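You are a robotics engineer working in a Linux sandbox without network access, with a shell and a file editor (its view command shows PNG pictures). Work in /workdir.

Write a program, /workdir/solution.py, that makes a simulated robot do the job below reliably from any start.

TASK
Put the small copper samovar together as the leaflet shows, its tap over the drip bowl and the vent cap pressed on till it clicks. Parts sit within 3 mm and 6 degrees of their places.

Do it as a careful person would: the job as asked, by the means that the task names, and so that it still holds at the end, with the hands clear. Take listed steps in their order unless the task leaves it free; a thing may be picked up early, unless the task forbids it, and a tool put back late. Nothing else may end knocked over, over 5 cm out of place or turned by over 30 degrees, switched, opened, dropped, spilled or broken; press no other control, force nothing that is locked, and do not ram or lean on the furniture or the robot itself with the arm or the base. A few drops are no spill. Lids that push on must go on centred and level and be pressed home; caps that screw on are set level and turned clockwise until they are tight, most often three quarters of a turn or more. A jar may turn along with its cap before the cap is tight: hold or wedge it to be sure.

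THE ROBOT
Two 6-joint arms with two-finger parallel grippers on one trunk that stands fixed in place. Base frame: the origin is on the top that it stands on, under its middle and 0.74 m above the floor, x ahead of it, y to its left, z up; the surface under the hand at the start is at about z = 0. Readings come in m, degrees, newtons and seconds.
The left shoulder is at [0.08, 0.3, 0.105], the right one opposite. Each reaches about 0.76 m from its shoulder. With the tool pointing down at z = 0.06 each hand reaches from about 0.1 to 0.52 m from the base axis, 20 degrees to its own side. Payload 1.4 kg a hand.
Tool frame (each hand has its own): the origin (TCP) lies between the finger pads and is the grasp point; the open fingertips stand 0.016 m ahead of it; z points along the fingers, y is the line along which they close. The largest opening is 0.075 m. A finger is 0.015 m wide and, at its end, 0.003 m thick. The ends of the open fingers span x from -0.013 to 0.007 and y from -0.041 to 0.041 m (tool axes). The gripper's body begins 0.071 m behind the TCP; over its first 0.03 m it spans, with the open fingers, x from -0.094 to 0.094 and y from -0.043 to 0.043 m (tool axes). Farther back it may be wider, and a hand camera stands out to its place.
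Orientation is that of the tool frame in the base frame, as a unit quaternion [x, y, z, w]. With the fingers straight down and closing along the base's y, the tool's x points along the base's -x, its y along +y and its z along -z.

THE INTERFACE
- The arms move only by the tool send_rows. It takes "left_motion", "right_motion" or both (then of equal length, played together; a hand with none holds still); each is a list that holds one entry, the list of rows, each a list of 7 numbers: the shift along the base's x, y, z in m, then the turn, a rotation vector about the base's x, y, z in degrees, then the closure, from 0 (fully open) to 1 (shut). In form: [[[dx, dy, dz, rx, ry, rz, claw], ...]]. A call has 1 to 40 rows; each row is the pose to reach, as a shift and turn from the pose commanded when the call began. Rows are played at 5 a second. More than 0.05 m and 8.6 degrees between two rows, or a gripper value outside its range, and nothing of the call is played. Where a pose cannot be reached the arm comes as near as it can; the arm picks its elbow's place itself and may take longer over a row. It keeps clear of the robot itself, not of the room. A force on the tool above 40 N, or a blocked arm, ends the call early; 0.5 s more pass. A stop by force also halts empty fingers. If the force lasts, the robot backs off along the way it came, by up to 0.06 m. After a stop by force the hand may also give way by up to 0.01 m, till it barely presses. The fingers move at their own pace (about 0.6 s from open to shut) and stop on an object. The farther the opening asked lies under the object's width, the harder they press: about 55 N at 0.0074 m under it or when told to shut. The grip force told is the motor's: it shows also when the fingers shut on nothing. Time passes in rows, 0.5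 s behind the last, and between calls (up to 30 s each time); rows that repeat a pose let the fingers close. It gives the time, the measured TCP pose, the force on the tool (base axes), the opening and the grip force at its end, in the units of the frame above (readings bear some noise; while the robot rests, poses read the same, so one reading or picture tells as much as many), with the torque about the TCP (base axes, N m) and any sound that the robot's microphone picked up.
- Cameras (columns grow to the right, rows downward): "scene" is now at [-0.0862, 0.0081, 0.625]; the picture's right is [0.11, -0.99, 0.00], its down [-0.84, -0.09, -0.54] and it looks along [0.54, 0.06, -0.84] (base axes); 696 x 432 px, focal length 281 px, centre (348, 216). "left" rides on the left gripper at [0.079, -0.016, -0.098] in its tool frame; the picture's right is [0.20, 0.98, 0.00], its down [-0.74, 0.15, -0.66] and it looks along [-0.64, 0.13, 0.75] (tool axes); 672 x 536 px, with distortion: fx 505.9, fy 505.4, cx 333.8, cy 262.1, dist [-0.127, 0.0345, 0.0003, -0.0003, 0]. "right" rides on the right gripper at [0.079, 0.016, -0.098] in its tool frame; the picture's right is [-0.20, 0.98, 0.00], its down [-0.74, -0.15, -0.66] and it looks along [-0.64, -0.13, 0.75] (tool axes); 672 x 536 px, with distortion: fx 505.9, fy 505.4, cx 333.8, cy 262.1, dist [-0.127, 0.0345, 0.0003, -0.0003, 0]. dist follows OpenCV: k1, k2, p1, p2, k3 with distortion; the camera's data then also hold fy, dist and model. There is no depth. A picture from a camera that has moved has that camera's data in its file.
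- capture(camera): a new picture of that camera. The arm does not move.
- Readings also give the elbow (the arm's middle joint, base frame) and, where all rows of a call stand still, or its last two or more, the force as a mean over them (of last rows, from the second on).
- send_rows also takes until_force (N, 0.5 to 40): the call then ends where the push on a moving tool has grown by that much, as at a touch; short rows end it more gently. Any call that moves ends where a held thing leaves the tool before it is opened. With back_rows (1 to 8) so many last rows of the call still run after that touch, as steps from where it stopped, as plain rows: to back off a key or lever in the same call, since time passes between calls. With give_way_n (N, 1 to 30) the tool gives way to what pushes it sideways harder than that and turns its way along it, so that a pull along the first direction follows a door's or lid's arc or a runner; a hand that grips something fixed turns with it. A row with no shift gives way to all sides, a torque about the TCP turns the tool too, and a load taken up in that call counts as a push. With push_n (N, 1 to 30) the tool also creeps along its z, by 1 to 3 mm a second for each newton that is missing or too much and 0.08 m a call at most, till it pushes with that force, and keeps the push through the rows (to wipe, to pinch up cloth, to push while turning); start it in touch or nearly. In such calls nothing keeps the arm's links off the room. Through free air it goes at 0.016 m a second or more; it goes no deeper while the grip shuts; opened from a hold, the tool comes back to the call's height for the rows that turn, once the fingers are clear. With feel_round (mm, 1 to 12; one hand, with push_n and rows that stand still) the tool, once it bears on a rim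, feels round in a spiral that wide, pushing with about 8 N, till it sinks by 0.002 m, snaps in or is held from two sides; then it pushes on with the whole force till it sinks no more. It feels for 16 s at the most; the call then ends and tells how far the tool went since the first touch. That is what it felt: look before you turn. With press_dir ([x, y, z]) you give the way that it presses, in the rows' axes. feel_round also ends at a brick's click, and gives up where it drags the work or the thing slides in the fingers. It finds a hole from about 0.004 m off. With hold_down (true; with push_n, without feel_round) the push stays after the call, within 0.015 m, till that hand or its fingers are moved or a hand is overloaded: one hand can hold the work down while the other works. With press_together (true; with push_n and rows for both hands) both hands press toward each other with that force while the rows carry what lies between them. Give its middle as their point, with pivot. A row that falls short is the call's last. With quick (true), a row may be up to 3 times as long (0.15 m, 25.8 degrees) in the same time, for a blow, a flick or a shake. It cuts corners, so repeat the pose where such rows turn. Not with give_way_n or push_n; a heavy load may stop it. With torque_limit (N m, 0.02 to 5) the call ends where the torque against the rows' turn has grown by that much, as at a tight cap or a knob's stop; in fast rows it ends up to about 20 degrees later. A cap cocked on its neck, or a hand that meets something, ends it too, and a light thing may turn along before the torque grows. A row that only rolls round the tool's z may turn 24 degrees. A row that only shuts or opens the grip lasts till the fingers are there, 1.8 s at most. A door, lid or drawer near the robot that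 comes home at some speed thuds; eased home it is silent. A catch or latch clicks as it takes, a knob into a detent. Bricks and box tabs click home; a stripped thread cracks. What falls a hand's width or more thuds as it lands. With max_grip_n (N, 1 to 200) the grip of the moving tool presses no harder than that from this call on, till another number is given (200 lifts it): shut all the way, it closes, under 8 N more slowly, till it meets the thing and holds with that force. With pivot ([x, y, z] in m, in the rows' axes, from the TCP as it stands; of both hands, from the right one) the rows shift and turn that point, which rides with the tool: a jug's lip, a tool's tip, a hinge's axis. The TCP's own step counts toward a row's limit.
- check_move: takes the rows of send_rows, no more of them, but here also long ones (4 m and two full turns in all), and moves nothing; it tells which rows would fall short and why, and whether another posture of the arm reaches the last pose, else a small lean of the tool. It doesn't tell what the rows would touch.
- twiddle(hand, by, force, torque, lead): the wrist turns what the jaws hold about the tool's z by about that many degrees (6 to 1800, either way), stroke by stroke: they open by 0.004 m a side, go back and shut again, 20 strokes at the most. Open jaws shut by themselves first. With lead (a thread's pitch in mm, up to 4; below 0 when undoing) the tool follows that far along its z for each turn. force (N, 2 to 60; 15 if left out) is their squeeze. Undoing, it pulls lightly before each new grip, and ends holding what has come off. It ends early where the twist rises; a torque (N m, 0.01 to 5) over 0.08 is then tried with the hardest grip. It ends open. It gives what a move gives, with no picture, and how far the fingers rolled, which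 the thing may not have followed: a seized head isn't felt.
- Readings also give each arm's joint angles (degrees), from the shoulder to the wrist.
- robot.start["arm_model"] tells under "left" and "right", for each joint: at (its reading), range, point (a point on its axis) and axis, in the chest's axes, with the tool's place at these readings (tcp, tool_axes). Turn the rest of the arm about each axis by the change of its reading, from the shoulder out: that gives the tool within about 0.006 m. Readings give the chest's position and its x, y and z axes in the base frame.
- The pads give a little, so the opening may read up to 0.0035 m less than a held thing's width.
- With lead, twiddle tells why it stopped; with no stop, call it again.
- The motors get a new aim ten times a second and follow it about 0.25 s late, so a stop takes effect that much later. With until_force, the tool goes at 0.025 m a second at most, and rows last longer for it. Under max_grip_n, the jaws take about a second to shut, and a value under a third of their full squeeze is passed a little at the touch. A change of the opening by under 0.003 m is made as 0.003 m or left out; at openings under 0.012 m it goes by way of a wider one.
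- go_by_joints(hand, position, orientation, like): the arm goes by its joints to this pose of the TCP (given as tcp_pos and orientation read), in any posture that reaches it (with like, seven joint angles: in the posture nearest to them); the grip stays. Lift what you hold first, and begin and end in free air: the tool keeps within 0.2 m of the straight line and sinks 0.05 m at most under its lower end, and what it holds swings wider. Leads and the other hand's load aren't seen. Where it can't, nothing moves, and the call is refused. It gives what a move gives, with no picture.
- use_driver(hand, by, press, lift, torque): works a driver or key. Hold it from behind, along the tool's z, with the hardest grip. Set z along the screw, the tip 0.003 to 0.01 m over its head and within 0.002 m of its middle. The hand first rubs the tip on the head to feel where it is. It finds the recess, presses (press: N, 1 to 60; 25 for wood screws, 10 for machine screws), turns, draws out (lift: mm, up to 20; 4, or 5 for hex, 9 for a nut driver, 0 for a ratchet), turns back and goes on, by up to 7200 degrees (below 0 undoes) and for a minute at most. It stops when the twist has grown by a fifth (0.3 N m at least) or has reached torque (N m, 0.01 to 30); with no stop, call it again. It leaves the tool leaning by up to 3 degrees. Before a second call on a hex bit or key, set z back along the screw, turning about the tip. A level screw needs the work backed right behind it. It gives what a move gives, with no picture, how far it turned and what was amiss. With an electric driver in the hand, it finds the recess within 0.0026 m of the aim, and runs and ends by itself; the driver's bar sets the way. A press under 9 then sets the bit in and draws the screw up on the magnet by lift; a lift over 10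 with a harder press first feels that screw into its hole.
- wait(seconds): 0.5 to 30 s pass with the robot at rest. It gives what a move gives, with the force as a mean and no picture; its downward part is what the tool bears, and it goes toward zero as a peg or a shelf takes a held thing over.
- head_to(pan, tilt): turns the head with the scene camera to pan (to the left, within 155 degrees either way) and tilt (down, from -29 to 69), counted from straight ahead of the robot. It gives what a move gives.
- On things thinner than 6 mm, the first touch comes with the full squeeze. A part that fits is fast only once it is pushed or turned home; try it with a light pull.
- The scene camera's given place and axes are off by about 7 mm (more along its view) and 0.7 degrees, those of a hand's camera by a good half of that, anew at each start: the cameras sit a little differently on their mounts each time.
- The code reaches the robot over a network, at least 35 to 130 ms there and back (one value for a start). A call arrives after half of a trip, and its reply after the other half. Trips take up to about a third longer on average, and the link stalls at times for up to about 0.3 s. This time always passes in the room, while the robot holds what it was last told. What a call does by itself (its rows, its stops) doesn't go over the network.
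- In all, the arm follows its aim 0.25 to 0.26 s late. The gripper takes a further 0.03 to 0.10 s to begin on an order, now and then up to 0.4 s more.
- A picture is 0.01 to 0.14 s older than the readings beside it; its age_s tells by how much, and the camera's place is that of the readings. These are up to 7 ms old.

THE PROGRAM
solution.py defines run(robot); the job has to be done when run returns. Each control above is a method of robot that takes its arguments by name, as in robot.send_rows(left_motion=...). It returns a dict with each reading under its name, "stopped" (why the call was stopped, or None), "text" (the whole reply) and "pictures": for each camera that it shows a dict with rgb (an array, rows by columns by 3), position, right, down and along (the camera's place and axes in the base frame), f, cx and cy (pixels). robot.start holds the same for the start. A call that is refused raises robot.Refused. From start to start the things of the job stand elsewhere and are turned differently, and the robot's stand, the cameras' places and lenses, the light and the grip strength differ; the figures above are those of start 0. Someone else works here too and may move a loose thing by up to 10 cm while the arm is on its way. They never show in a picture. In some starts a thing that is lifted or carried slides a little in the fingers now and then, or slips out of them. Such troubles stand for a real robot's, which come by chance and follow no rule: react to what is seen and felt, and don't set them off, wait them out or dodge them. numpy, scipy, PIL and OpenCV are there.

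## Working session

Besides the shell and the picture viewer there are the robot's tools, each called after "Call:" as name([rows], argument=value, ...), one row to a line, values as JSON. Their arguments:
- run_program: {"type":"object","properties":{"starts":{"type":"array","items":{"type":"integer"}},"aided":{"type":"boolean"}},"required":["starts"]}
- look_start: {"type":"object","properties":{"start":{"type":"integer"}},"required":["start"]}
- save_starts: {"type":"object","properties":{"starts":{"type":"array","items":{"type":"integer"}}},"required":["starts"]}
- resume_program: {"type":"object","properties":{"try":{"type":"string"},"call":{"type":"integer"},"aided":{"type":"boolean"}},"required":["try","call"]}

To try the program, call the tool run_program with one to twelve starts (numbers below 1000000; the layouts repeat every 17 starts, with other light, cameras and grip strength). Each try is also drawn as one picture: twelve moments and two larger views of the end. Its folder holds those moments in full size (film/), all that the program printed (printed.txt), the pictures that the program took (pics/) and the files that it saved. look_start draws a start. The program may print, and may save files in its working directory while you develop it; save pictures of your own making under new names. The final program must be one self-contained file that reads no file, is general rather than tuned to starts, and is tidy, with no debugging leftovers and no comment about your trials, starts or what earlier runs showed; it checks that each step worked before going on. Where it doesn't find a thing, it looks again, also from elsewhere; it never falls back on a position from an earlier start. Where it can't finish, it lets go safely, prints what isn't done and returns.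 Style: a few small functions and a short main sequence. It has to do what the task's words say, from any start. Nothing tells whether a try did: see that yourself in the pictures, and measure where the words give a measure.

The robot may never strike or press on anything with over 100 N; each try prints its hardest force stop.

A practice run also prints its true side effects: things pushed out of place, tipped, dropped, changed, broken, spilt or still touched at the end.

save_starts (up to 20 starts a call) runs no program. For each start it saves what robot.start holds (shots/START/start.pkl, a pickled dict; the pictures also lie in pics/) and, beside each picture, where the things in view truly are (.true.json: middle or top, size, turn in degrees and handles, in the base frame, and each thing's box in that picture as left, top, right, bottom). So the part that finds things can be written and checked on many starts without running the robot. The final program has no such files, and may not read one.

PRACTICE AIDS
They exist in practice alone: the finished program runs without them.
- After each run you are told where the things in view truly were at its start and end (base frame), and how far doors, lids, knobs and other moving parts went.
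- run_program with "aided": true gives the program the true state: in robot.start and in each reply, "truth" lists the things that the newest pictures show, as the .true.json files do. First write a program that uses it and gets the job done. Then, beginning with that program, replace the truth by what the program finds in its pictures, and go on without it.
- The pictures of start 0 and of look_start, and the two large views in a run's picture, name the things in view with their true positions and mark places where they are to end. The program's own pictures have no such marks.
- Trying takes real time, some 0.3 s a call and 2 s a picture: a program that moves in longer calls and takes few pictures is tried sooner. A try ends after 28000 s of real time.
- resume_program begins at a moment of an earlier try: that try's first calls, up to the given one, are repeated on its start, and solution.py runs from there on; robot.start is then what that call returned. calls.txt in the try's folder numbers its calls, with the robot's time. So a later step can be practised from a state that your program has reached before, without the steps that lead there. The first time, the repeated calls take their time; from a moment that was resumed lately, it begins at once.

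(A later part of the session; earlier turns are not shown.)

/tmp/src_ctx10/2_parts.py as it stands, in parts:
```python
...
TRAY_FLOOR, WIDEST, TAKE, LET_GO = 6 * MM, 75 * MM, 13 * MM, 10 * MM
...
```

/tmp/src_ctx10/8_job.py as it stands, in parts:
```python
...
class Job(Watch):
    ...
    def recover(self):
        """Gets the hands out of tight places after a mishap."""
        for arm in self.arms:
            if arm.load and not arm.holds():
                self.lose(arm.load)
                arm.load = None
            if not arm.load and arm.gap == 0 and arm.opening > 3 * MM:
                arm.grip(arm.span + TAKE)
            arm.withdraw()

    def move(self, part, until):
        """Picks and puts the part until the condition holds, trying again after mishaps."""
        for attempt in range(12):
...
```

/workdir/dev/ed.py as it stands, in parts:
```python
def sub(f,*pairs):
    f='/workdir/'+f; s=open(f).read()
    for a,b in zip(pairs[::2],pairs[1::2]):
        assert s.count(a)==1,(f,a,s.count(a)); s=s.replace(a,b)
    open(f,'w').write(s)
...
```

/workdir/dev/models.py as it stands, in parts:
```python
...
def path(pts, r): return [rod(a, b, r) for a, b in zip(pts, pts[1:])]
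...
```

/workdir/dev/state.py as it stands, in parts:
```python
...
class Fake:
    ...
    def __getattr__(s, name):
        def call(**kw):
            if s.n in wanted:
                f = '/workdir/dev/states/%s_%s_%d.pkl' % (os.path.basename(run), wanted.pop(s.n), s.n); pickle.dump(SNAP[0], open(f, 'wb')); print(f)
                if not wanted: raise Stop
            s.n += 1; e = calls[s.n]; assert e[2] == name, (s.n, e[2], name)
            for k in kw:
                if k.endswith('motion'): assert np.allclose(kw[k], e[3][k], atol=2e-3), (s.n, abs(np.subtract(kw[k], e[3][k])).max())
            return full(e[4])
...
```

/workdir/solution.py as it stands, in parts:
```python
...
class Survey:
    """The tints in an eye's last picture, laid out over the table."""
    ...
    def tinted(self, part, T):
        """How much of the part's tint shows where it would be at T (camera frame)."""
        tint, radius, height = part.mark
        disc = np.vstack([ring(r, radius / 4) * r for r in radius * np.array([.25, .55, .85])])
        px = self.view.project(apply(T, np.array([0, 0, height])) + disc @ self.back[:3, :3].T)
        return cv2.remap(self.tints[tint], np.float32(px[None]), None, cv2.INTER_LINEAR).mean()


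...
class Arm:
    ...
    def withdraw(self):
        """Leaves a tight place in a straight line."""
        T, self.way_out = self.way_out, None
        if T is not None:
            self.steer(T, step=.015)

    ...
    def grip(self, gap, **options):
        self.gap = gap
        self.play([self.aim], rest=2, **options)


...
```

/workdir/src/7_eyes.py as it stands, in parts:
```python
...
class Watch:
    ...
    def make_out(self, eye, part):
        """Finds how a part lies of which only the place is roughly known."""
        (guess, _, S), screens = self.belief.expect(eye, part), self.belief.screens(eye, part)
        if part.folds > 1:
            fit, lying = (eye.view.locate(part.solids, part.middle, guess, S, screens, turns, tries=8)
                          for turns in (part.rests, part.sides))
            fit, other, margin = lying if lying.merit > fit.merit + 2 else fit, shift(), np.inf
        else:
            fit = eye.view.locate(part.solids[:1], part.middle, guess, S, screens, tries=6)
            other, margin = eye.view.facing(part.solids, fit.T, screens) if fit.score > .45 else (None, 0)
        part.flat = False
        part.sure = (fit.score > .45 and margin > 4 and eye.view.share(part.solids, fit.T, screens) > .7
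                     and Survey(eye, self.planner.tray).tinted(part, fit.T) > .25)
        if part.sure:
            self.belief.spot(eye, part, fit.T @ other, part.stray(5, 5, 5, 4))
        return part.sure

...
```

```bash
cd /workdir; cat > /tmp/e3.py <<'EOF'
import sys; sys.path.insert(0,'/workdir/dev')
from ed import *
sub('src/7_eyes.py','''and Survey(eye, self.planner.tray).tinted(part, fit.T) > .25)''','''and (fit.score > .58 or Survey(eye, self.planner.tray).tinted(part, fit.T) > .25))''')
sub('src/8_job.py','''                arm.grip(arm.span + TAKE)
            arm.withdraw()
''','''                arm.grip(arm.span + TAKE)
            arm.withdraw()
            if not arm.load and arm.gap == 0:
                arm.grip(arm.span)
''','''        """Gets the hands out of tight places after a mishap."""''','''        """Gets the hands out of tight places after a mishap, and empty fingers out of their camera's view."""''')
EOF
python3 /tmp/e3.py; ./build.sh; python3 dev/unused.py; awk 'length>120' solution.py; grep -n "TAKE\b" src/2_parts.py; ./build.sh tail
```

```text
long samovar 27
long see 27
3:TRAY_FLOOR, WIDEST, TAKE, LET_GO = 6 * MM, 75 * MM, 13 * MM, 10 * MM
23:        self.gaps = self.widths + TAKE
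```

Call:
run_program(starts=[2003,2007,2013,2015,2017,2019], aided=true)

```text
start 2003: the program ran to its end; ended at 915 s after 447 calls; force stops 0; side effects: none; picture: runs/043_start2003/film.png
truly, at the start (base frame, m): iron grate middle [0.148, 0.013, 0.012], turned 93.0 degrees; brass drip bowl middle [0.267, 0.358, 0.019], turned -149.0 degrees; copper samovar tank middle [0.43, 0.417, 0.07], turned 168.0 degrees; brass tap key middle [0.202, -0.002, 0.022], turned -98.0 degrees; copper samovar lid middle [0.46, -0.03, 0.02], turned -90.0 degrees; brass crown middle [0.47, -0.15, 0.024], turned -90.0 degrees; small white teapot middle [0.345, -0.105, 0.034], turned -90.0 degrees; steel tea infuser middle [0.185, 0.146, 0.02], turned 26.0 degrees; small teapot lid middle [0.45, -0.271, 0.013], turned -152.0 degrees; brass vent cap middle [0.374, 0.2, 0.015], turned 173.0 degrees; samovar foot middle [0.36, 0.11, 0.028], turned -90.0 degrees; green tray middle [0.38, 0.11, 0.01], turned -90.0 degrees; samovar leaflet middle [0.699, 0.114, 0.193], turned -88.0 degrees
truly, at the end (base frame, m): brass drip bowl middle [0.293, 0.11, 0.024], turned 135.0 degrees; copper samovar tank middle [0.374, 0.111, 0.104], turned -90.0 degrees; brass tap key middle [0.317, 0.11, 0.094], turned -90.0 degrees; copper samovar lid middle [0.401, 0.111, 0.138], turned -90.0 degrees; brass crown middle [0.401, 0.112, 0.166], turned -59.0 degrees; small white teapot middle [0.401, 0.11, 0.204], turned -89.0 degrees; steel tea infuser middle [0.4, 0.11, 0.222], turned 45.0 degrees; small teapot lid middle [0.401, 0.11, 0.248], turned -77.0 degrees
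338 Trying again: the infuser is not where it was.
447 The samovar is put together.
447 calls 447 cpu 318 clock 914.7

start 2007: the program ran to its end; ended at 706 s after 372 calls; force stops 0; side effects: none; picture: runs/043_start2007/film.png
truly, at the start (base frame, m): iron grate middle [0.264, 0.155, 0.018], turned 70.0 degrees; brass drip bowl middle [0.251, 0.243, 0.019], turned 138.0 degrees; copper samovar tank middle [0.432, 0.193, 0.07], turned 81.0 degrees; brass tap key middle [0.141, 0.135, 0.022], turned 115.0 degrees; copper samovar lid middle [0.46, -0.13, 0.02], turned -90.0 degrees; brass crown middle [0.506, -0.248, 0.024], turned 109.0 degrees; small white teapot middle [0.375, -0.27, 0.034], turned -90.0 degrees; steel tea infuser middle [0.149, 0.054, 0.02], turned 139.0 degrees; small teapot lid middle [0.198, -0.107, 0.016], turned -43.0 degrees; brass vent cap middle [0.365, -0.139, 0.015], turned -121.0 degrees; samovar foot middle [0.36, 0.01, 0.028], turned -90.0 degrees; green tray middle [0.38, 0.01, 0.01], turned -90.0 degrees; samovar leaflet middle [0.702, 0.021, 0.193], turned -89.0 degrees
truly, at the end (base frame, m): brass drip bowl middle [0.292, 0.011, 0.024], turned 78.0 degrees; copper samovar tank middle [0.374, 0.01, 0.104], turned -91.0 degrees; brass tap key middle [0.316, 0.01, 0.094], turned 91.0 degrees; copper samovar lid middle [0.401, 0.009, 0.138], turned -91.0 degrees; brass crown middle [0.4, 0.01, 0.166], turned 153.0 degrees; small white teapot middle [0.401, 0.01, 0.204], turned -90.0 degrees; steel tea infuser middle [0.4, 0.01, 0.222], turned 109.0 degrees; small teapot lid middle [0.401, 0.01, 0.248], turned 3.0 degrees; brass vent cap middle [0.444, 0.008, 0.143], turned -62.0 degrees
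372 The samovar is put together.
372 calls 372 cpu 223 clock 706.4

start 2013: the program ran to its end; ended at 714 s after 384 calls; force stops 0; side effects: none; picture: runs/043_start2013/film.png
truly, at the start (base frame, m): iron grate middle [0.296, 0.222, 0.018], turned -84.0 degrees; brass drip bowl middle [0.39, 0.363, 0.013], turned 59.0 degrees; copper samovar tank middle [0.453, 0.186, 0.07], turned 168.0 degrees; brass tap key middle [0.562, -0.228, 0.022], turned 29.0 degrees; copper samovar lid middle [0.46, -0.13, 0.02], turned -90.0 degrees; brass crown middle [0.527, -0.331, 0.018], turned -171.0 degrees; small white teapot middle [0.157, -0.188, 0.028], turned 7.0 degrees; steel tea infuser middle [0.196, 0.048, 0.02], turned -101.0 degrees; small teapot lid middle [0.325, -0.23, 0.019], turned 37.0 degrees; brass vent cap middle [0.383, -0.365, 0.009], turned -86.0 degrees; samovar foot middle [0.36, 0.01, 0.028], turned -90.0 degrees; green tray middle [0.38, 0.01, 0.01], turned -90.0 degrees; samovar leaflet middle [0.7, 0.009, 0.193], turned -88.0 degrees
truly, at the end (base frame, m): brass drip bowl middle [0.292, 0.011, 0.024], turned -17.0 degrees; copper samovar tank middle [0.373, 0.01, 0.104], turned -89.0 degrees; brass tap key middle [0.315, 0.009, 0.094], turned 90.0 degrees; copper samovar lid middle [0.398, 0.009, 0.138], turned -90.0 degrees; brass crown middle [0.399, 0.01, 0.166], turned -126.0 degrees; small white teapot middle [0.399, 0.01, 0.204], turned -90.0 degrees; steel tea infuser middle [0.399, 0.01, 0.222], turned -87.0 degrees; small teapot lid middle [0.399, 0.01, 0.248], turned 52.0 degrees
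384 The samovar is put together.
384 calls 384 cpu 198 clock 713.6

start 2015: the program ran to its end; ended at 815 s after 409 calls; force stops 0; side effects: none; picture: runs/043_start2015/film.png
truly, at the start (base frame, m): iron grate middle [0.292, 0.153, 0.018], turned -77.0 degrees; brass drip bowl middle [0.229, 0.356, 0.013], turned 31.0 degrees; copper samovar tank middle [0.462, 0.27, 0.07], turned -63.0 degrees; brass tap key middle [0.517, -0.023, 0.028], turned -168.0 degrees; copper samovar lid middle [0.46, -0.13, 0.02], turned -90.0 degrees; brass crown middle [0.325, -0.371, 0.018], turned -21.0 degrees; small white teapot middle [0.345, -0.205, 0.034], turned -90.0 degrees; steel tea infuser middle [0.168, 0.099, 0.02], turned 39.0 degrees; small teapot lid middle [0.144, -0.191, 0.013], turned 22.0 degrees; brass vent cap middle [0.502, -0.228, 0.015], turned -92.0 degrees; samovar foot middle [0.36, 0.01, 0.028], turned -90.0 degrees; green tray middle [0.38, 0.01, 0.01], turned -90.0 degrees; samovar leaflet middle [0.696, -0.002, 0.193], turned -93.0 degrees
truly, at the end (base frame, m): brass drip bowl middle [0.291, 0.01, 0.024], turned -59.0 degrees; copper samovar tank middle [0.374, 0.01, 0.104], turned -89.0 degrees; brass tap key middle [0.317, 0.01, 0.094], turned -90.0 degrees; copper samovar lid middle [0.401, 0.01, 0.138], turned -91.0 degrees; brass crown middle [0.4, 0.01, 0.166], turned 39.0 degrees; small white teapot middle [0.401, 0.011, 0.204], turned -91.0 degrees; steel tea infuser middle [0.401, 0.011, 0.222], turned -15.0 degrees; small teapot lid middle [0.401, 0.01, 0.248], turned 67.0 degrees; brass vent cap middle [0.444, 0.009, 0.143], turned -106.0 degrees
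409 The samovar is put together.
409 calls 409 cpu 246 clock 815.3

start 2017: the program ran to its end; ended at 771 s after 386 calls; force stops 0; side effects: none; picture: runs/043_start2017/film.png
truly, at the start (base frame, m): iron grate middle [0.3, 0.11, 0.018], turned -94.0 degrees; brass drip bowl middle [0.285, 0.187, 0.019], turned 138.0 degrees; copper samovar tank middle [0.455, 0.19, 0.07], turned -88.0 degrees; brass tap key middle [0.555, -0.137, 0.022], turned 19.0 degrees; copper samovar lid middle [0.46, -0.13, 0.02], turned -90.0 degrees; brass crown middle [0.353, -0.365, 0.018], turned -66.0 degrees; small white teapot middle [0.345, -0.205, 0.034], turned -90.0 degrees; steel tea infuser middle [0.151, 0.157, 0.02], turned 138.0 degrees; small teapot lid middle [0.117, -0.069, 0.013], turned -176.0 degrees; brass vent cap middle [0.494, 0.002, 0.015], turned -140.0 degrees; samovar foot middle [0.36, 0.01, 0.028], turned -90.0 degrees; green tray middle [0.38, 0.01, 0.01], turned -90.0 degrees; samovar leaflet middle [0.692, -0.006, 0.193], turned -92.0 degrees
truly, at the end (base frame, m): brass drip bowl middle [0.292, 0.011, 0.024], turned 110.0 degrees; copper samovar tank middle [0.373, 0.01, 0.104], turned -90.0 degrees; brass tap key middle [0.316, 0.009, 0.094], turned 91.0 degrees; copper samovar lid middle [0.4, 0.01, 0.138], turned -90.0 degrees; brass crown middle [0.399, 0.01, 0.166], turned -5.0 degrees; small white teapot middle [0.399, 0.01, 0.204], turned -89.0 degrees; steel tea infuser middle [0.399, 0.011, 0.222], turned 109.0 degrees; small teapot lid middle [0.4, 0.011, 0.248], turned -130.0 degrees; brass vent cap middle [0.443, 0.01, 0.143], turned 175.0 degrees
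386 The samovar is put together.
386 calls 386 cpu 248 clock 771.0

start 2019: the program ran to its end; ended at 784 s after 409 calls; force stops 0; side effects: none; picture: runs/043_start2019/film.png
truly, at the start (base frame, m): iron grate middle [0.159, 0.168, 0.012], turned 13.0 degrees; brass drip bowl middle [0.274, 0.279, 0.019], turned 100.0 degrees; copper samovar tank middle [0.429, 0.3, 0.07], turned -90.0 degrees; brass tap key middle [0.401, -0.128, 0.028], turned 58.0 degrees; copper samovar lid middle [0.46, -0.03, 0.02], turned -90.0 degrees; brass crown middle [0.46, -0.271, 0.018], turned -145.0 degrees; small white teapot middle [0.165, -0.174, 0.028], turned -34.0 degrees; steel tea infuser middle [0.149, 0.251, 0.02], turned 142.0 degrees; small teapot lid middle [0.169, 0.028, 0.013], turned 44.0 degrees; brass vent cap middle [0.307, -0.108, 0.015], turned 65.0 degrees; samovar foot middle [0.36, 0.11, 0.028], turned -90.0 degrees; green tray middle [0.38, 0.11, 0.01], turned -90.0 degrees; samovar leaflet middle [0.688, 0.115, 0.193], turned -90.0 degrees
truly, at the end (base frame, m): brass drip bowl middle [0.292, 0.11, 0.024], turned 85.0 degrees; copper samovar tank middle [0.374, 0.11, 0.104], turned -90.0 degrees; brass tap key middle [0.316, 0.11, 0.094], turned 90.0 degrees; copper samovar lid middle [0.401, 0.11, 0.138], turned -90.0 degrees; brass crown middle [0.399, 0.11, 0.166], turned -100.0 degrees; small white teapot middle [0.4, 0.11, 0.204], turned -89.0 degrees; steel tea infuser middle [0.399, 0.111, 0.222], turned 96.0 degrees; small teapot lid middle [0.4, 0.11, 0.248], turned 73.0 degrees
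83 Trying again: the drip bowl is not where it was.
409 The samovar is put together.
409 calls 409 cpu 211 clock 783.6
```

```bash
cd /workdir; ./build.sh; wc solution.py; cat src/1_geometry.py src/2_parts.py
```

```text
 1670 10875 85510 solution.py
"""Puts the small copper samovar together, in the order of its leaflet.

Every part has a small solid model whose outline is fitted to the pictures. One Kalman filter holds where the parts
are and how far each arm and hand camera lies from its readings. A planner picks the hand, the grip and the way.
Lengths are in m (models in mm), angles in radians, and poses are 4 x 4 matrices in the base frame.
"""
from collections import namedtuple
from contextlib import suppress
from functools import cache
from itertools import chain, product

import cv2
import numpy as np
from numpy.linalg import inv, norm
from scipy.linalg import block_diag
from scipy.sparse.csgraph import dijkstra
from scipy.spatial import ConvexHull, cKDTree
from scipy.spatial.transform import Rotation

MM, DEG = 1e-3, np.pi / 180
X, Y, Z = range(3)


class Trouble(Exception):
    """A step did not work out."""


# ---------------------------------------------------------------- poses

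def unit(v):
    return v / np.maximum(norm(v, axis=-1, keepdims=True), 1e-12)


def pose(p=(0, 0, 0), R=np.eye(3)):
    T = np.zeros(np.broadcast_shapes(np.shape(p)[:-1], np.shape(R)[:-2]) + (4, 4))
    T[..., :3, :3], T[..., :3, 3], T[..., 3, 3] = R, p, 1
    return T


def shift(x=0., y=0., z=0.):
    return pose(np.stack(np.broadcast_arrays(x, y, z), -1))


def turn(axis, angle):
    T = shift(np.zeros(np.shape(angle)))
    i, j = (axis + 1) % 3, (axis + 2) % 3
    T[..., i, i] = T[..., j, j] = np.cos(angle)
    T[..., j, i], T[..., i, j] = np.sin(angle), -np.sin(angle)
    return T


def apply(T, points):
    return points @ T[..., :3, :3].swapaxes(-1, -2) + T[..., None, :3, 3]


def nudge(step):
    """The pose for a shift and a rotation vector; twist undoes it."""
    return pose(step[..., :3], Rotation.from_rotvec(step[..., 3:]).as_matrix())


def twist(T):
    return np.concatenate([T[..., :3, 3], Rotation.from_matrix(T[..., :3, :3]).as_rotvec()], -1)


def adjoint(T):
    """Carries small twists out of the frame T."""
    R = T[:3, :3]
    return np.block([[R, np.cross(T[:3, 3], R.T).T], [0 * R, R]])


def spread(mm, degrees):
    """The covariance of a pose, from its standard deviations."""
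    return np.diag(np.r_[np.ones(3) * mm * MM, np.ones(3) * degrees * DEG] ** 2)


def yaw_of(T):
    return np.arctan2(T[1, 0] - T[0, 1], T[0, 0] + T[1, 1])


def tilt_of(T):
    return np.arccos(np.clip(T[..., 2, 2], -1, 1))


def upright(T):
    return pose(T[:3, 3]) @ turn(Z, yaw_of(T))


# ---------------------------------------------------------------- solids

def ring(radius, step):
    a = np.linspace(0, 2 * np.pi, max(8, int(2 * np.pi * radius / step)), endpoint=False)
    return np.c_[np.cos(a), np.sin(a), 0 * a]


def between(a, b, step):
    n = max(1, round(norm(b - a) / step))
    return a + np.outer((np.arange(n) + .5) / n, b - a)


class Lathe:
    """A turned solid. Its profile (r, z) runs counterclockwise; a third number says whether that ring shows."""

    def __init__(self, profile, at=(0, 0, 0), axis=(0, 0, 1)):
        self.rz = np.array([p[:2] for p in profile]) * MM
        z = unit(np.array(axis, float))
        x = unit(np.cross([0, 1, 0] if abs(z[1]) < .9 else [0, 0, 1], z))
        self.T = pose(np.array(at) * MM, np.c_[x, np.cross(z, x), z])
        self.back = inv(self.T)
        self.run = np.diff(self.rz, axis=0)
        self.normal = unit(self.run[:, ::-1] * [1, -1])
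        bend = (self.normal[1:] * self.normal[:-1]).sum(1)
        self.shows = [p[2] if len(p) > 2 else b < .82 for p, b in zip(profile[1:], bend)]

    def cloud(self, step):
        rings = np.vstack([self.rz] + [between(a, b, step) for a, b in zip(self.rz, self.rz[1:])])
        return apply(self.T, np.vstack([ring(r, step) * r + [0, 0, z] for r, z in rings]))

    def edges(self, eye, step):
        """Points and directions of the lines that face the eye."""
        e = apply(self.back, eye)[0]
        points, ways = [], []
        for i, (r, z) in enumerate(self.rz[1:-1]):
            u = ring(r, step)
            a, b = (nr * (u @ e - r) + nz * (e[2] - z) > 0 for nr, nz in self.normal[i:i + 2])
            u = u[a | b if self.shows[i] else a ^ b]
            points.append(u * r + [0, 0, z])
            ways.append(u[:, [1, 0, 2]] * [-1, 1, 0])
        for (r, z), (dr, dz), (nr, nz) in zip(self.rz, self.run, self.normal):
            cos = (nr * r + nz * (z - e[2])) / max(nr * norm(e[:2]), 1e-9)
            if nr > .05 and abs(cos) < .97 and np.hypot(dr, dz) > step / 2:
                for a in np.arctan2(e[1], e[0]) + np.arccos(cos) * np.array([1, -1]):
                    u = np.array([np.cos(a), np.sin(a), 0])
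                    start, way = r * u + [0, 0, z], dr * u + [0, 0, dz]
                    points.append(between(start, start + way, step))
                    ways.append(unit(way) + 0 * points[-1])
        return apply(self.T, np.vstack(points)), np.vstack(ways) @ self.T[:3, :3].T

    def hit(self, eye, points):
        """How far along each ray from the eye to a point the solid is first met (1 is at the point)."""
        e = apply(self.back, eye)[0]
        v = (apply(self.back, points) - e)[:, None]
        (nr, nz), (r0, z0) = self.normal.T, self.rz[:-1].T
        k0, k1 = nr * r0 - nz * (e[2] - z0), -nz * v[..., 2]
        a = nr ** 2 * (v[..., :2] ** 2).sum(-1) - k1 ** 2
        b = nr ** 2 * (v[..., :2] @ e[:2]) - k0 * k1
        root = np.sqrt(np.maximum(b * b - a * (nr ** 2 * (e[:2] @ e[:2]) - k0 ** 2), 0))
        t = np.array([-b + root, -b - root]) / np.where(abs(a) < 1e-14, 1e-14, a)
        met = e + t[..., None] * v
        dr, dz = np.hypot(met[..., 0], met[..., 1]) - r0, met[..., 2] - z0
        along = (dr * self.run[:, 0] + dz * self.run[:, 1]) / (self.run ** 2).sum(1)
        real = (t > 0) & (along >= 0) & (along <= 1) & (abs(nr * dr + nz * dz) < 1e-6)
        return np.where(real, t, np.inf).min((0, 2))


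class Block:
    """The convex hull of some corners; one that isn't drawn only hides what lies behind it."""

    def __init__(self, corners, drawn=True):
        hull = ConvexHull(np.array(corners) * MM)
        self.corners, self.faces, self.planes = hull.points, hull.simplices, hull.equations
        self.lines = [(np.delete(face, k), i, j) for i, face in enumerate(self.faces)
                      for k, j in enumerate(hull.neighbors[i])
                      if drawn and i < j and self.planes[i, :3] @ self.planes[j, :3] < .9995]

    def cloud(self, step):
        faces = self.corners[self.faces]
        return np.vstack([self.corners] + [between(a, p, step) for a, b, c in faces for p in between(b, c, step)])

    def edges(self, eye, step):
        front = self.planes @ np.r_[eye, 1] > 0
        points, ways = [np.zeros((0, 3))], [np.zeros((0, 3))]
        for (a, b), i, j in self.lines:
            if front[i] ^ front[j] or front[i] and self.planes[i, :3] @ self.planes[j, :3] < .5:
                points.append(between(self.corners[a], self.corners[b], step))
                ways.append(unit(self.corners[b] - self.corners[a]) + 0 * points[-1])
        return np.vstack(points), np.vstack(ways)

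    def hit(self, eye, points):
        rate = (points - eye) @ self.planes[:, :3].T
        t = -(self.planes @ np.r_[eye, 1]) / np.where(abs(rate) < 1e-12, 1e-12, rate)
        enter, leave = np.where(rate < 0, t, -np.inf).max(1), np.where(rate >= 0, t, np.inf).min(1)
        return np.where((enter < leave) & (enter > 0), enter, np.inf)


def box(xs, ys, zs, drawn=False):
    return Block([(x, y, z) for x in xs for y in ys for z in zs], drawn)


def tube(radius, *path):
    lengths = norm(np.diff(path, axis=0), axis=1)
    return [Lathe([(0, 0), (radius, 0, 0), (radius, n, 0), (0, n)], a, np.subtract(b, a))
            for a, b, n in zip(path, path[1:], lengths)]


def hidden(solids, eye, points):
    limit = 1 - .7 * MM / norm(points - eye, axis=1)
    return np.any([solid.hit(eye, points) < limit for solid in solids], 0)


def cloud(solids, step):
    """Points on the surface, about one in each cube of that size."""
    points = np.vstack([solid.cloud(step) for solid in solids])
    return points[np.unique(np.round(points / step), axis=0, return_index=True)[1]]


# ---------------------------------------------------------------- the samovar's parts

TRAY_FLOOR, WIDEST, TAKE, LET_GO = 6 * MM, 75 * MM, 13 * MM, 10 * MM
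HEADINGS = np.arange(24) * 15 * DEG
TURNS = turn(Z, HEADINGS)


class Part:
    """A part's frame stands at the middle of its underside; on the finished samovar all x axes point to the back.

    Its mark is a patch of colour: a tint, a radius and a height. It sits at seat on its parent and first meets it
    entry above that; from there it may still have to snap down. It is taken across width (for each of the HEADINGS,
    0 where it can't be), with the fingertips at one of the heights in tips. It is the same after each 1 / folds of a
    turn, and if it can lie on its side, its axis is then lying high. Its weight (N) is given if it makes an arm sag.
    """

    def __init__(self, name, solids, mark, parent=None, seat=(0, 0, 0), entry=0, width=0, tips=(0,),
                 folds=len(HEADINGS), lying=0, snap=0, weight=0):
        self.name, self.solids, self.parent, self.folds, self.weight = name, solids, parent, folds, weight
        self.mark, self.under = (mark[0], mark[1] * MM, mark[2] * MM), [parent, *parent.under] if parent else []
        self.seat, self.entry, self.snap, self.lying = np.array(seat) * MM, entry * MM, snap * MM, lying * MM
        self.widths = np.resize(width, len(HEADINGS)) * MM
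        self.gaps = self.widths + TAKE
        self.cloud, self.sparse = cloud(solids, 2.5 * MM), cloud(solids, 12 * MM)
        self.middle = np.array([0, 0, self.cloud[:, 2].max() / 2])
        self.radius = norm(self.cloud[:, :2], axis=1).max()
        self.turns = TURNS[::len(HEADINGS) // folds]
        pitches = np.arange(-80, 131, 10) if lying else np.arange(-40, 71, 10)
        pitch, tip = (grid.ravel() for grid in np.meshgrid(pitches * DEG, np.array(tips) * MM))
        beyond = 4 * MM * abs(np.sin(pitch)) ** (4 if lying else 1)
        height = tip + 6 * MM * abs(np.sin(pitch)) + np.where(pitch < np.pi / 2, beyond, 4 * MM) * np.cos(pitch)
        grips = shift(z=height) @ turn(Y, np.pi - pitch)
        self.grips = TURNS @ grips[:, None] @ shift(z=beyond - 14 * MM)[:, None]
        self.awkward = np.minimum(((pitch - 15 * DEG) / (35 * DEG)) ** 2, 4) + (tip > tip[0])
        self.failed, self.doubt = np.zeros((2, *self.grips.shape[:2])), np.zeros((6, 6))
        self.T, self.base, self.decoys = None, None, []
        self.sure = self.missed = self.flat = self.fast = False
        self.leans = np.r_[[shift()], pose(self.middle) @ TURNS[::4] @ turn(Y, 13 * DEG) @ inv(TURNS[::4])
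                           @ pose(-self.middle)]
        self.sides = TURNS[:24 * (lying > 0)] @ shift(z=self.lying) @ turn(Y, np.pi / 2) @ pose(-self.middle)
        self.rests = np.r_[self.leans, TURNS[1:12 * (folds == 2)]]

    def where(self):
        """Its pose T counts from its base: the arm that holds it, the parent that it sits on, or nothing."""
        return self.base.where() @ self.T if self.base else self.T

    def bounds(self):
        return apply(self.where(), self.middle)[0], self.radius

    @property
    def known(self):
        return self.T is not None and (not self.fast or self.parent.known)

    @property
    def held(self):
        return self.base not in (None, self.parent)

    @property
    def seated(self):
        return self.base is self.parent

    @property
    def done(self):
        return self.seated and not self.snap

    def home(self):
        """Where it belongs: on its parent as that now stands, and turned halfway from that to how that should stand."""
        if not self.parent:
            return upright(self.T)
        should = self.parent.home()
        stands = self.parent.where() if self.parent.seated else should
        askew = yaw_of(inv(should) @ stands) * (self.parent.folds == 1)
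        return pose(apply(stands, self.seat)[0], should[:3, :3]) @ turn(Z, askew / 2)

    def stray(self, mm, degrees, rise=.3, tilt=.2):
        """A covariance for its pose; a turn that can't be seen is left out."""
        return spread(np.r_[mm, mm, rise], np.r_[tilt, tilt, degrees if self.folds < len(HEADINGS) else 0])


def foot_solids():
    return [Lathe([(0, 0), (62, 0), (62, 3.3), (49.2, 3.3), (48, 8.1, 1), (34.2, 14.9, 0), (31.2, 21.8, 0),
                   (31.2, 41.1, 0), (33, 43.4), (25.8, 43.4, 1), (24.3, 41.6, 1), (24.3, 22), (0, 22)]),
            Lathe([(0, 0), (34, 0), (34, 3.3), (20.3, 3.3), (20.3, 9.1), (19.8, 9.1), (17.6, 7.5), (17.6, 3.3),
                   (0, 3.3)], (-108, 0, 0)),
            box((-50, -85), (-26, 26), (0, 4.8))]


def tank_solids():
    solids = [Lathe([(0, 0), (24.2, 0), (24.2, 5), (44.2, 19.3, 0), (53.4, 35.9, 0), (56.1, 53, 0), (56.1, 79.2),
                     (58.6, 79.2), (58.6, 89.5), (54.9, 89.5), (54.9, 50), (40, 25), (19.8, 25), (19.8, 125.5, 0),
                     (16.7, 127.6, 1), (16.7, 60), (0, 60)]),
              Lathe([(0, 25.3), (9.8, 25.3), (9.8, 45.1), (6.2, 45.1, 1), (5, 43.7, 1), (5, 32), (0, 32)], (-84, 0, 0)),
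              *tube(3.9, (-50, 0, 36.1), (-78, 0, 36.1)),
              *tube(3.7, (-90, 0, 33.3), (-101.6, 0, 30.9), (-107.2, 0, 27.9), (-107.2, 0, 16.2))]
    for y in (1, -1):
        solids.append(Lathe([(0, -19), (5.5, -19), (5.5, 19), (0, 19)], (0, 78.9 * y, 76.7), (1, 0, 0)))
        for x in (17, -17):
            solids += tube(2.2, (x, 53 * y, 55.1), (x, 74.6 * y, 59.7), (x, 78.9 * y, 73))
    return solids


def key_solids():
    corners = np.arange(7) * 2 * np.pi / 7
    return [Lathe([(0, 0), (3.6, 0), (4.5, 1.8), (4.5, 14), (8.9, 14), (8.9, 16.9), (3, 19.9), (0, 19.9)]),
            Block([(x, 14.6 * np.sin(a), 30.8 + 12.6 * np.cos(a)) for x in (-2.8, 2.8) for a in corners])]


def lid_solids():
    knob = [(0, 8), (2.4, 8), (6.7, 15.8, 0), (7, 22.1), (2.8, 26.3), (0, 26.3)]
    return [Lathe([(20.5, 23.4), (20.5, 0), (54, 0), (54, 5.4), (60, 5.4), (60, 8.4), (26, 10.4), (26, 23.4),
                   (20.5, 23.4), (20.5, 0)]),
            Lathe(knob, (0, 47, 0)), Lathe(knob, (0, -47, 0)),
            Lathe([(0, 8), (4, 8), (4, 16.7), (0, 16.7)], (43, 0, 0))]


def teapot_solids():
    return [Lathe([(0, 0), (22, 0), (22, 7.7), (30.6, 15.3, 0), (36.7, 23, 1), (36.6, 31.4, 1), (34, 39.3, 0),
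                   (23, 45.3), (23, 51.2, 1), (23, 54.6, 1), (23, 55.4, 0), (19.6, 55.4), (18.5, 54, 0), (18.5, 43.6),
                   (30, 30), (0, 12)]),
            *tube(4.4, (0, 33, 22.3), (0, 49.7, 29.6), (0, 54.3, 45.3), (0, 62, 51.3)),
            *tube(3.9, (0, -28, 41), (0, -51.5, 45.3), (0, -58.9, 40.3), (0, -60.2, 29.5), (0, -55.1, 21.5),
                  (0, -33, 17.4))]


def samovar():
    """The parts in the leaflet's order."""
    foot = Part('foot', foot_solids(), ('warm', 62, 15), folds=1)
    grate = Part('grate', [Lathe([(0, 0), (23, 0), (23, 3.8), (6, 3.8), (6, 20.8), (5, 22), (0, 22)])],
                 ('dark', 23, 4), foot, (0, 0, 22), entry=22, width=12, tips=(8, 13))
    bowl = Part('drip bowl', [Lathe([(0, 0), (15.8, 0), (15.8, 6.8), (27, 13.4), (27, 25.3), (24.4, 25.3), (24.4, 12.6),
                                     (0, 10)])],
                ('brass', 27, 20), foot, (-108, 0, 4.8), entry=5, width=54, tips=(10, 15))
    tank = Part('tank', tank_solids(), ('warm', 62, 70), foot, (0, 0, 34), entry=10, width=39.6, tips=(94, 106),
                folds=1, weight=4)
    key = Part('tap key', key_solids(), ('brass', 13, 24), tank, (-84, 0, 32), entry=14,
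               width=[28, 0, 0, 0, 0, 0, 5.6, 0, 0, 0, 0, 0], tips=(21, 28), folds=2, lying=6)
    lid = Part('lid', lid_solids(), ('warm', 60, 9), tank, (0, 0, 84), entry=44, width=52, tips=(12,), folds=1)
    cap = Part('vent cap', [Lathe([(0, 9), (4.3, 9, 0), (4.3, 1.5, 1), (5.6, 0, 0), (7.6, 0), (7.6, 13.8), (3, 18),
                                   (0, 18)])],
               ('brass', 8, 11), lid, (43, 0, 12), entry=5, width=15.2, tips=(4, 7), lying=7.6, snap=2.4)
    crown = Part('crown', [Lathe([(16.2, 28), (16.2, 20), (21.4, 20), (21.4, 0), (25.8, 0), (25.8, 20, 0), (29.8, 26),
                                  (29.8, 35.9), (24.8, 35.9), (23, 33.8), (23, 28), (16.2, 28), (16.2, 20)])],
                 ('brass', 32, 24), tank, (0, 0, 108), entry=20, width=59.6, tips=(20, 25))
    teapot = Part('teapot', teapot_solids(), ('pale', 37, 35), crown, (0, 0, 28), entry=8, width=46, tips=(46.5,),
                  folds=1)
    infuser = Part('infuser', [Lathe([(0, 0), (17.1, 0), (17.8, .6), (17.8, 29.4), (23, 29.4), (23, 38.4), (16, 38.4),
                                      (14.8, 36.2), (14.8, 2.7), (0, 2.7)])],
                   ('pale', 23, 33), teapot, (0, 0, 26), entry=30, width=46, tips=(30.5,))
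    top = Part('teapot lid', [Lathe([(0, 0), (13.5, 0), (13.5, 5.6), (23, 5.6), (23, 7.6), (5.8, 13), (6.8, 22.5),
                                     (3.9, 25.5), (0, 25.5)])],
               ('blue', 7, 19), infuser, (0, 0, 33), entry=6, width=13.6, tips=(13,))
    return [foot, grate, bowl, tank, key, lid, cap, crown, teapot, infuser, top]


def furniture():
    """The tray's rim, the wooden block on it, and the ledge with the leaflet, from the tray's middle."""
    rim = [box((x - 4, x + 4), (-310, 310), (0, 15)) for x in (-161, 161)]
    rim += [box((-165, 165), (y - 4, y + 4), (0, 15)) for y in (-306, 306)]
    leaflet = Block([(x, y, z) for x, z in ((225, 60), (245, 60), (420, 325)) for y in (-260, 260)])
    return np.vstack([cloud(rim + [box((-129, -91), (-144, -107), (0, 21))], 3 * MM),
                      cloud([box((208, 260), (-600, 600), (0, 60)), leaflet], 12 * MM)])
```

```bash
cd /workdir; cat src/3_vision.py; cat dev/tail.py; ls runs | tail -8; df -h /workdir | tail -1
```

```text
# ---------------------------------------------------------------- fitting models to pictures

# The share of an outline that meets edges, the log odds for that, the pose, what the edges tell of it, the turn taken.
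Fit = namedtuple('Fit', 'score merit T told turn')


class View:
    """A picture with its lens and its edges."""
    COUNT, SHARP, WORTH = 60, .7, 2

    def __init__(self, picture):
        self.rgb = np.asarray(picture['rgb'], np.float32)
        self.size = np.array(self.rgb.shape[1::-1])
        self.f = np.array([picture['f'], picture.get('fy', picture['f'])])
        self.centre = np.array([picture['cx'], picture['cy']])
        self.dist = np.array(picture.get('dist', np.zeros(5)), float)
        axes = np.c_[picture['right'], picture['down'], picture['along']]
        self.T = pose(picture['position'], Rotation.from_matrix(axes).as_matrix())
        smooth = cv2.GaussianBlur(16 * np.sqrt(self.rgb + 10), (0, 0), .8)
        self.gx, self.gy = cv2.Sobel(smooth, -1, 1, 0, scale=.125), cv2.Sobel(smooth, -1, 0, 1, scale=.125)
        self.bearings = np.array([self.evidence(a) for a in np.arange(8) * np.pi / 8])

    def evidence(self, angle):
        """A half-size map of the edges that face this way, less what clutter alone would give."""
        c, s = np.float32([np.cos(angle), np.sin(angle)])
        across, along = norm(c * self.gx + s * self.gy, axis=-1), norm(c * self.gy - s * self.gx, axis=-1)
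        edges = cv2.pyrDown(cv2.dilate(self.sureness(across, along), np.ones((3, 3))))
        return edges - .6 * cv2.blur(edges, (15, 15))

    @staticmethod
    def sureness(across, along):
        clean = np.maximum(across - 2 * along, 0) ** 2
        return clean / (clean + 9)

    def project(self, points):
        x, y = (points[:, :2] / np.maximum(points[:, 2:], .01)).T
        k1, k2, p1, p2, k3 = self.dist
        r2 = np.minimum(x * x + y * y, 1.5)
        g = 1 + r2 * (k1 + r2 * (k2 + r2 * k3)) + 2 * (p1 * y + p2 * x)
        return np.c_[x * g + p2 * r2, y * g + p1 * r2] * self.f + self.centre

    def shows(self, points):
        px = self.project(points)
        return ((px > 3) & (px < self.size - 4)).all(1) & (points[:, 2] > .02)

    def outline(self, solids, T, screens=(), gap=4):
        """The visible lines of solids at T (camera frame), as points and directions about gap pixels apart."""
        eye = inv(T)[:3, 3]
        points, ways = (np.vstack(x) for x in zip(*(s.edges(eye, gap * norm(eye) / self.f[0]) for s in solids)))
        keep = self.shows(apply(T, points))
        for others, at in [(solids, T), *screens]:
            back = inv(at)
            keep[keep] = ~hidden(others, back[:3, 3], apply(back @ T, points[keep]))
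        return points[keep], ways[keep]

    def share(self, solids, T, screens):
        """How much of the outline the screens leave in view."""
        return len(self.outline(solids, T, screens)[0]) / max(len(self.outline(solids, T)[0]), 1)

    def trace(self, T, points, ways):
        """The pixels of outline points, and the normals there."""
        px = self.project(apply(T, points))
        tangent = unit(self.project(apply(T, points + 1e-4 * ways)) - px)
        return px, tangent[:, ::-1] * [1, -1]

    def rates(self, T, points, normals):
        """How many pixels the points move along their normals for a twist of the solid."""
        seen = apply(T, points)
        g = normals * self.f / seen[:, 2:]
        g = np.c_[g, -(g * seen[:, :2]).sum(1) / seen[:, 2]] @ T[:3, :3]
        return np.c_[g, np.cross(points, g)]

    def snap(self, px, normals, sigma):
        """The way along each normal to the likeliest edge, and a weight for it."""
        steps = np.arange(-int(2.5 * sigma + 2), int(2.5 * sigma + 2) + 1)
        at = np.float32(px[:, None] + steps[:, None] * normals[:, None])
        gx, gy = (cv2.remap(g, at[..., 0], at[..., 1], cv2.INTER_LINEAR) for g in (self.gx, self.gy))
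        nx, ny = normals.T[..., None, None]
        across, along = norm(gx * nx + gy * ny, axis=-1), norm(gy * nx - gx * ny, axis=-1)
        a, b, c = across[:, :-2], across[:, 1:-1], across[:, 2:]
        way = steps[1:-1] + np.clip(.5 * (a - c) / np.minimum(a - 2 * b + c, -1e-6), -1, 1)
        weight = ((b >= a) & (b > c)) * self.sureness(b, along[:, 1:-1]) * np.exp(-.5 * (way / sigma) ** 2)
        best = np.arange(len(px)), weight.argmax(1)
        return way[best], weight[best]

    def slide(self, px, normals, reach):
        """How well an outline meets the edges for each shift within reach pixels, and those shifts."""
        r = int(reach / 2) + 1
        maps = np.pad(self.bearings, ((0, 0), (r, r), (r, r)))
        facing = np.round(np.arctan2(normals[:, 1], normals[:, 0]) * 8 / np.pi).astype(int) % 8
        total = sum(maps[k, v:v + 2 * r + 1, u:u + 2 * r + 1] for (u, v), k in zip(np.int32(px / 2 + .5), facing))
        return total / (len(px) + 10), 2 * np.stack(np.meshgrid(*[np.arange(-r, r + 1)] * 2), -1)

    def refine(self, solids, T, guess, stiffness, screens):
        """Pulls the outline onto the edges, against a spring toward the guess. Near points count as one."""
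        for i, sigma in enumerate((3, 3, 2, 2, 1.3, 1.3, 1, 1)):
            if i % 3 == 0:
                points, ways = self.outline(solids, T, screens)
            if len(points) < 15:
                return Fit(0., -np.inf, T, 0 * stiffness, None)
            px, normals = self.trace(T, points, ways)
            way, weight = self.snap(px, normals, sigma)
            J, count = self.rates(T, points, normals), 1 / (1 / len(points) + 1 / self.COUNT)
            pull = J.T * weight * count / len(points) / (self.SHARP * sigma) ** 2
            T = T @ nudge(np.linalg.solve(pull @ J + stiffness, pull @ way - stiffness @ twist(inv(guess) @ T)))
        score, miss = weight.sum() / (len(weight) + 5), twist(inv(guess) @ T)
        return Fit(score, self.WORTH * count * (score - .3) - miss @ stiffness @ miss / 2, T, pull @ J, None)

    def hunches(self, solids, middle, guess, cov, screens):
        """Rough poses at which the outline meets edges, each with a score."""
        seen = apply(guess, middle)[0]
        ray, far = unit(seen) @ guess[:3, :3], norm(seen)
        J = np.r_[self.rates(guess, np.array([middle, middle]), np.eye(2)), [np.r_[ray, np.cross(middle, ray)]]]
        S = J @ cov @ J.T
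        gain, layers = cov @ J.T @ inv(S), int(50 * S[2, 2] ** .5 / far + .5)
        rarity = inv(S + np.diag([2, 2, (.02 * far) ** 2]))
        for depth in np.arange(-layers, layers + 1) * .04 * far:
            T = guess @ nudge(gain @ [0, 0, depth])
            points, ways = self.outline(solids, T, screens, 6)
            if len(points) >= 10:
                score, moves = self.slide(*self.trace(T, points, ways), 3.5 * max(S[0, 0], S[1, 1]) ** .5 + 2)
                moves = np.dstack([moves, np.full(score.shape, depth)])
                score = score - .004 * (moves @ rarity * moves).sum(-1)
                peaks = score >= cv2.dilate(score, np.ones((5, 5)))
                for k in np.argsort(-score[peaks])[:3]:
                    yield score[peaks][k], guess @ nudge(gain @ moves[peaks][k])

    def facing(self, solids, T, screens, angles=np.arange(0, 360, 2) * DEG, alike=21 * DEG):
        """The turn about its axis at which the smaller solids on a body meet edges best, and its lead on all unlike."""
        turns, scores = turn(Z, angles), []
        for other in T @ turns:
            points, ways = self.outline(solids[1:], other, [*screens, (solids[:1], T)], 3)
            scores.append((self.snap(*self.trace(other, points, ways), 2)[1] - .35).sum() if len(points) else 0)
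        best = np.argmax(scores)
        rivals = np.cos(angles - angles[best]) < np.cos(alike)
        return turns[best], scores[best] - np.max(scores, where=rivals, initial=0)

    def locate(self, solids, middle, guess, cov, screens=(), turns=np.eye(4)[None], tries=4):
        """The best fit near the guess, or near the guess after one of the turns; with the turn that it took."""
        found = []
        for other in turns:
            back = adjoint(inv(other))
            start, doubt = guess @ other, back @ cov @ back.T
            found += [(score, T, start, inv(doubt), other)
                      for score, T in self.hunches(solids, middle, start, doubt, screens)]
        found = [(1, guess, guess, inv(cov), np.eye(4))] + sorted(found, key=lambda f: -f[0])[:tries]
        return max([self.refine(solids, *f[1:4], screens)._replace(turn=f[4]) for f in found], key=lambda f: f.merit)




# ================= development only
import pickle, time, traceback
LOG = []
NAMES = dict(zip(['samovar foot', 'iron grate', 'brass drip bowl', 'copper samovar tank', 'brass tap key', 'copper samovar lid', 'brass vent cap', 'brass crown', 'small white teapot', 'steel tea infuser', 'small teapot lid'],
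                 ['foot', 'grate', 'drip bowl', 'tank', 'tap key', 'lid', 'vent cap', 'crown', 'teapot', 'infuser', 'teapot lid']))
TRUTH = {}
CALLS = [0]
def true_pose(t):
    T = turn(Z, (t['yaw'] + 90) * DEG)
    T[:3, 3] = np.array(t['centre']) - T[:3, 0] * {'samovar foot': -.040, 'copper samovar tank': -.0255}.get(t['name'], 0)
    T[2, 3] = t['foot_top_z'][0]
    return T
class Spy:
    def __init__(s, robot):
        s.robot, s.start, s.Refused = robot, robot.start, robot.Refused
        s.keep('start', {}, robot.start)
    def keep(s, name, kw, r):
        for t in r.get('truth') or []: TRUTH[NAMES.get(t['name'], t['name'])] = t
        slim = {k: v for k, v in r.items() if k != 'pictures'}
        slim['pictures'] = {c: {k: (v if k != 'rgb' else cv2.imencode('.png', np.asarray(v))[1]) for k, v in p.items()} for c, p in (r.get('pictures') or {}).items()}
        LOG.append(('call', CALLS[0], name, kw, slim))
    def __getattr__(s, name):
        def call(**kw):
            r = getattr(s.robot, name)(**kw); CALLS[0] += 1
            s.keep(name, kw, r); return r
        return call
def note(tag, **kw): LOG.append(('note', CALLS[0], tag, kw))
def fmt(v, n=1): return '[' + ' '.join('%.*f' % (n, x) for x in np.ravel(v)) + ']'
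_locate, _see, _facing = View.locate, Belief.see, View.facing
FITS = []
def locate(self, *a, **k):
    r = _locate(self, *a, **k); FITS.append((r, a[2], a[3])); return r
View.locate = locate
def facing(self, *a):
    r = _facing(self, *a); note('facing', margin=round(float(r[1]), 1), yaw=round(float(yaw_of(r[0]) / DEG))); return r
View.facing = facing
def note_see(self, eye, part, ok, fit, **kw):
    screens = [(n, T) for s, T in self.screens(eye, part) for n in [([p.name for p in self.parts if p.solids is s] + ['hand'])[0]]]
    note('see', eye=getattr(eye, 'name', 'scene'), part=part.name, ok=ok, fit=tuple(fit), guess=FITS[0][1], S=FITS[0][2], held=part.held, seated=part.seated, where=part.where(), T=part.T,
         camera=eye.camera(eye.error), q=getattr(eye, 'q', None), error=eye.error.copy(), opening=getattr(eye, 'opening', 0), screens=screens, truth=TRUTH.get(part.name),
         mount=getattr(eye, 'mount', None), scores=[(f[0].score, f[0].merit) for f in FITS], **kw)
def see(self, eye, part, *a, **k):
    del FITS[:]; ok = _see(self, eye, part, *a, **k); f, far = FITS[0][0], FITS[-1][0]
    moved = far.score > max(f.score + .03, self.HELD if part.held else self.FOUND) and far.merit > f.merit + 6 + 30 * tilt_of(far.turn)
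    note_see(self, eye, part, ok, far if moved else f, moved='MOVED' if moved else '')
    return ok
Belief.see = see
_make_out = Watch.make_out
def make_out(self, eye, part):
    del FITS[:]; ok = _make_out(self, eye, part); note_see(self.belief, eye, part, ok, FITS[0][0], moved='MAKEOUT'); return ok
Watch.make_out = make_out
def trace(cls, name):
    old = getattr(cls, name)
    def new(self, *a, **k):
        note('>' + name, part=getattr(a[0], 'name', None) if a else None, held=a[0].load.name if a and getattr(a[0], 'load', None) else None, args=[x for x in a[1:] if isinstance(x, (bool, np.bool_))])
        r = old(self, *a, **k)
        note('<' + name, poses={p.name: p.where() for p in self.parts if p.T is not None}, result=r if isinstance(r, (bool, float, np.bool_)) else None)
        return r
    setattr(cls, name, new)
for n in ('pick', 'put', 'line_up', 'push_down', 'let_go', 'take', 'verify', 'press', 'inspect', 'find', 'search', 'look_over'): trace(Job, n)
_print = print
def print(*a):
    note('print', text=' '.join(map(str, a))); _print(CALLS[0], ' '.join(map(str, a))[:110])
_play = Arm.play
def play(self, poses, *a, **k):
    try: _play(self, poses, *a, **k)
    finally: note('play', arm=self.name, aim=self.aim, reading=self.reading, tool=self.tool(), load=self.load and self.load.where(), force=self.reply[self.name + '_contact_force'], opening=self.opening)
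Arm.play = play
_run = run
def run(robot):
    t0 = time.process_time()
    try: _run(Spy(robot))
    except Exception: traceback.print_exc(file=__import__('sys').stdout)
    print('calls', CALLS[0], 'cpu %.0f' % (time.process_time() - t0), 'clock', [e[4]['clock'] for e in LOG if e[0] == 'call' and 'clock' in e[4]][-1])
    pickle.dump(LOG, open('log.pkl', 'wb'))
042_start2009
042_start2011
043_start2003
043_start2007
043_start2013
043_start2015
043_start2017
043_start2019
/dev/vda        252G   11G   71G  14% /
```

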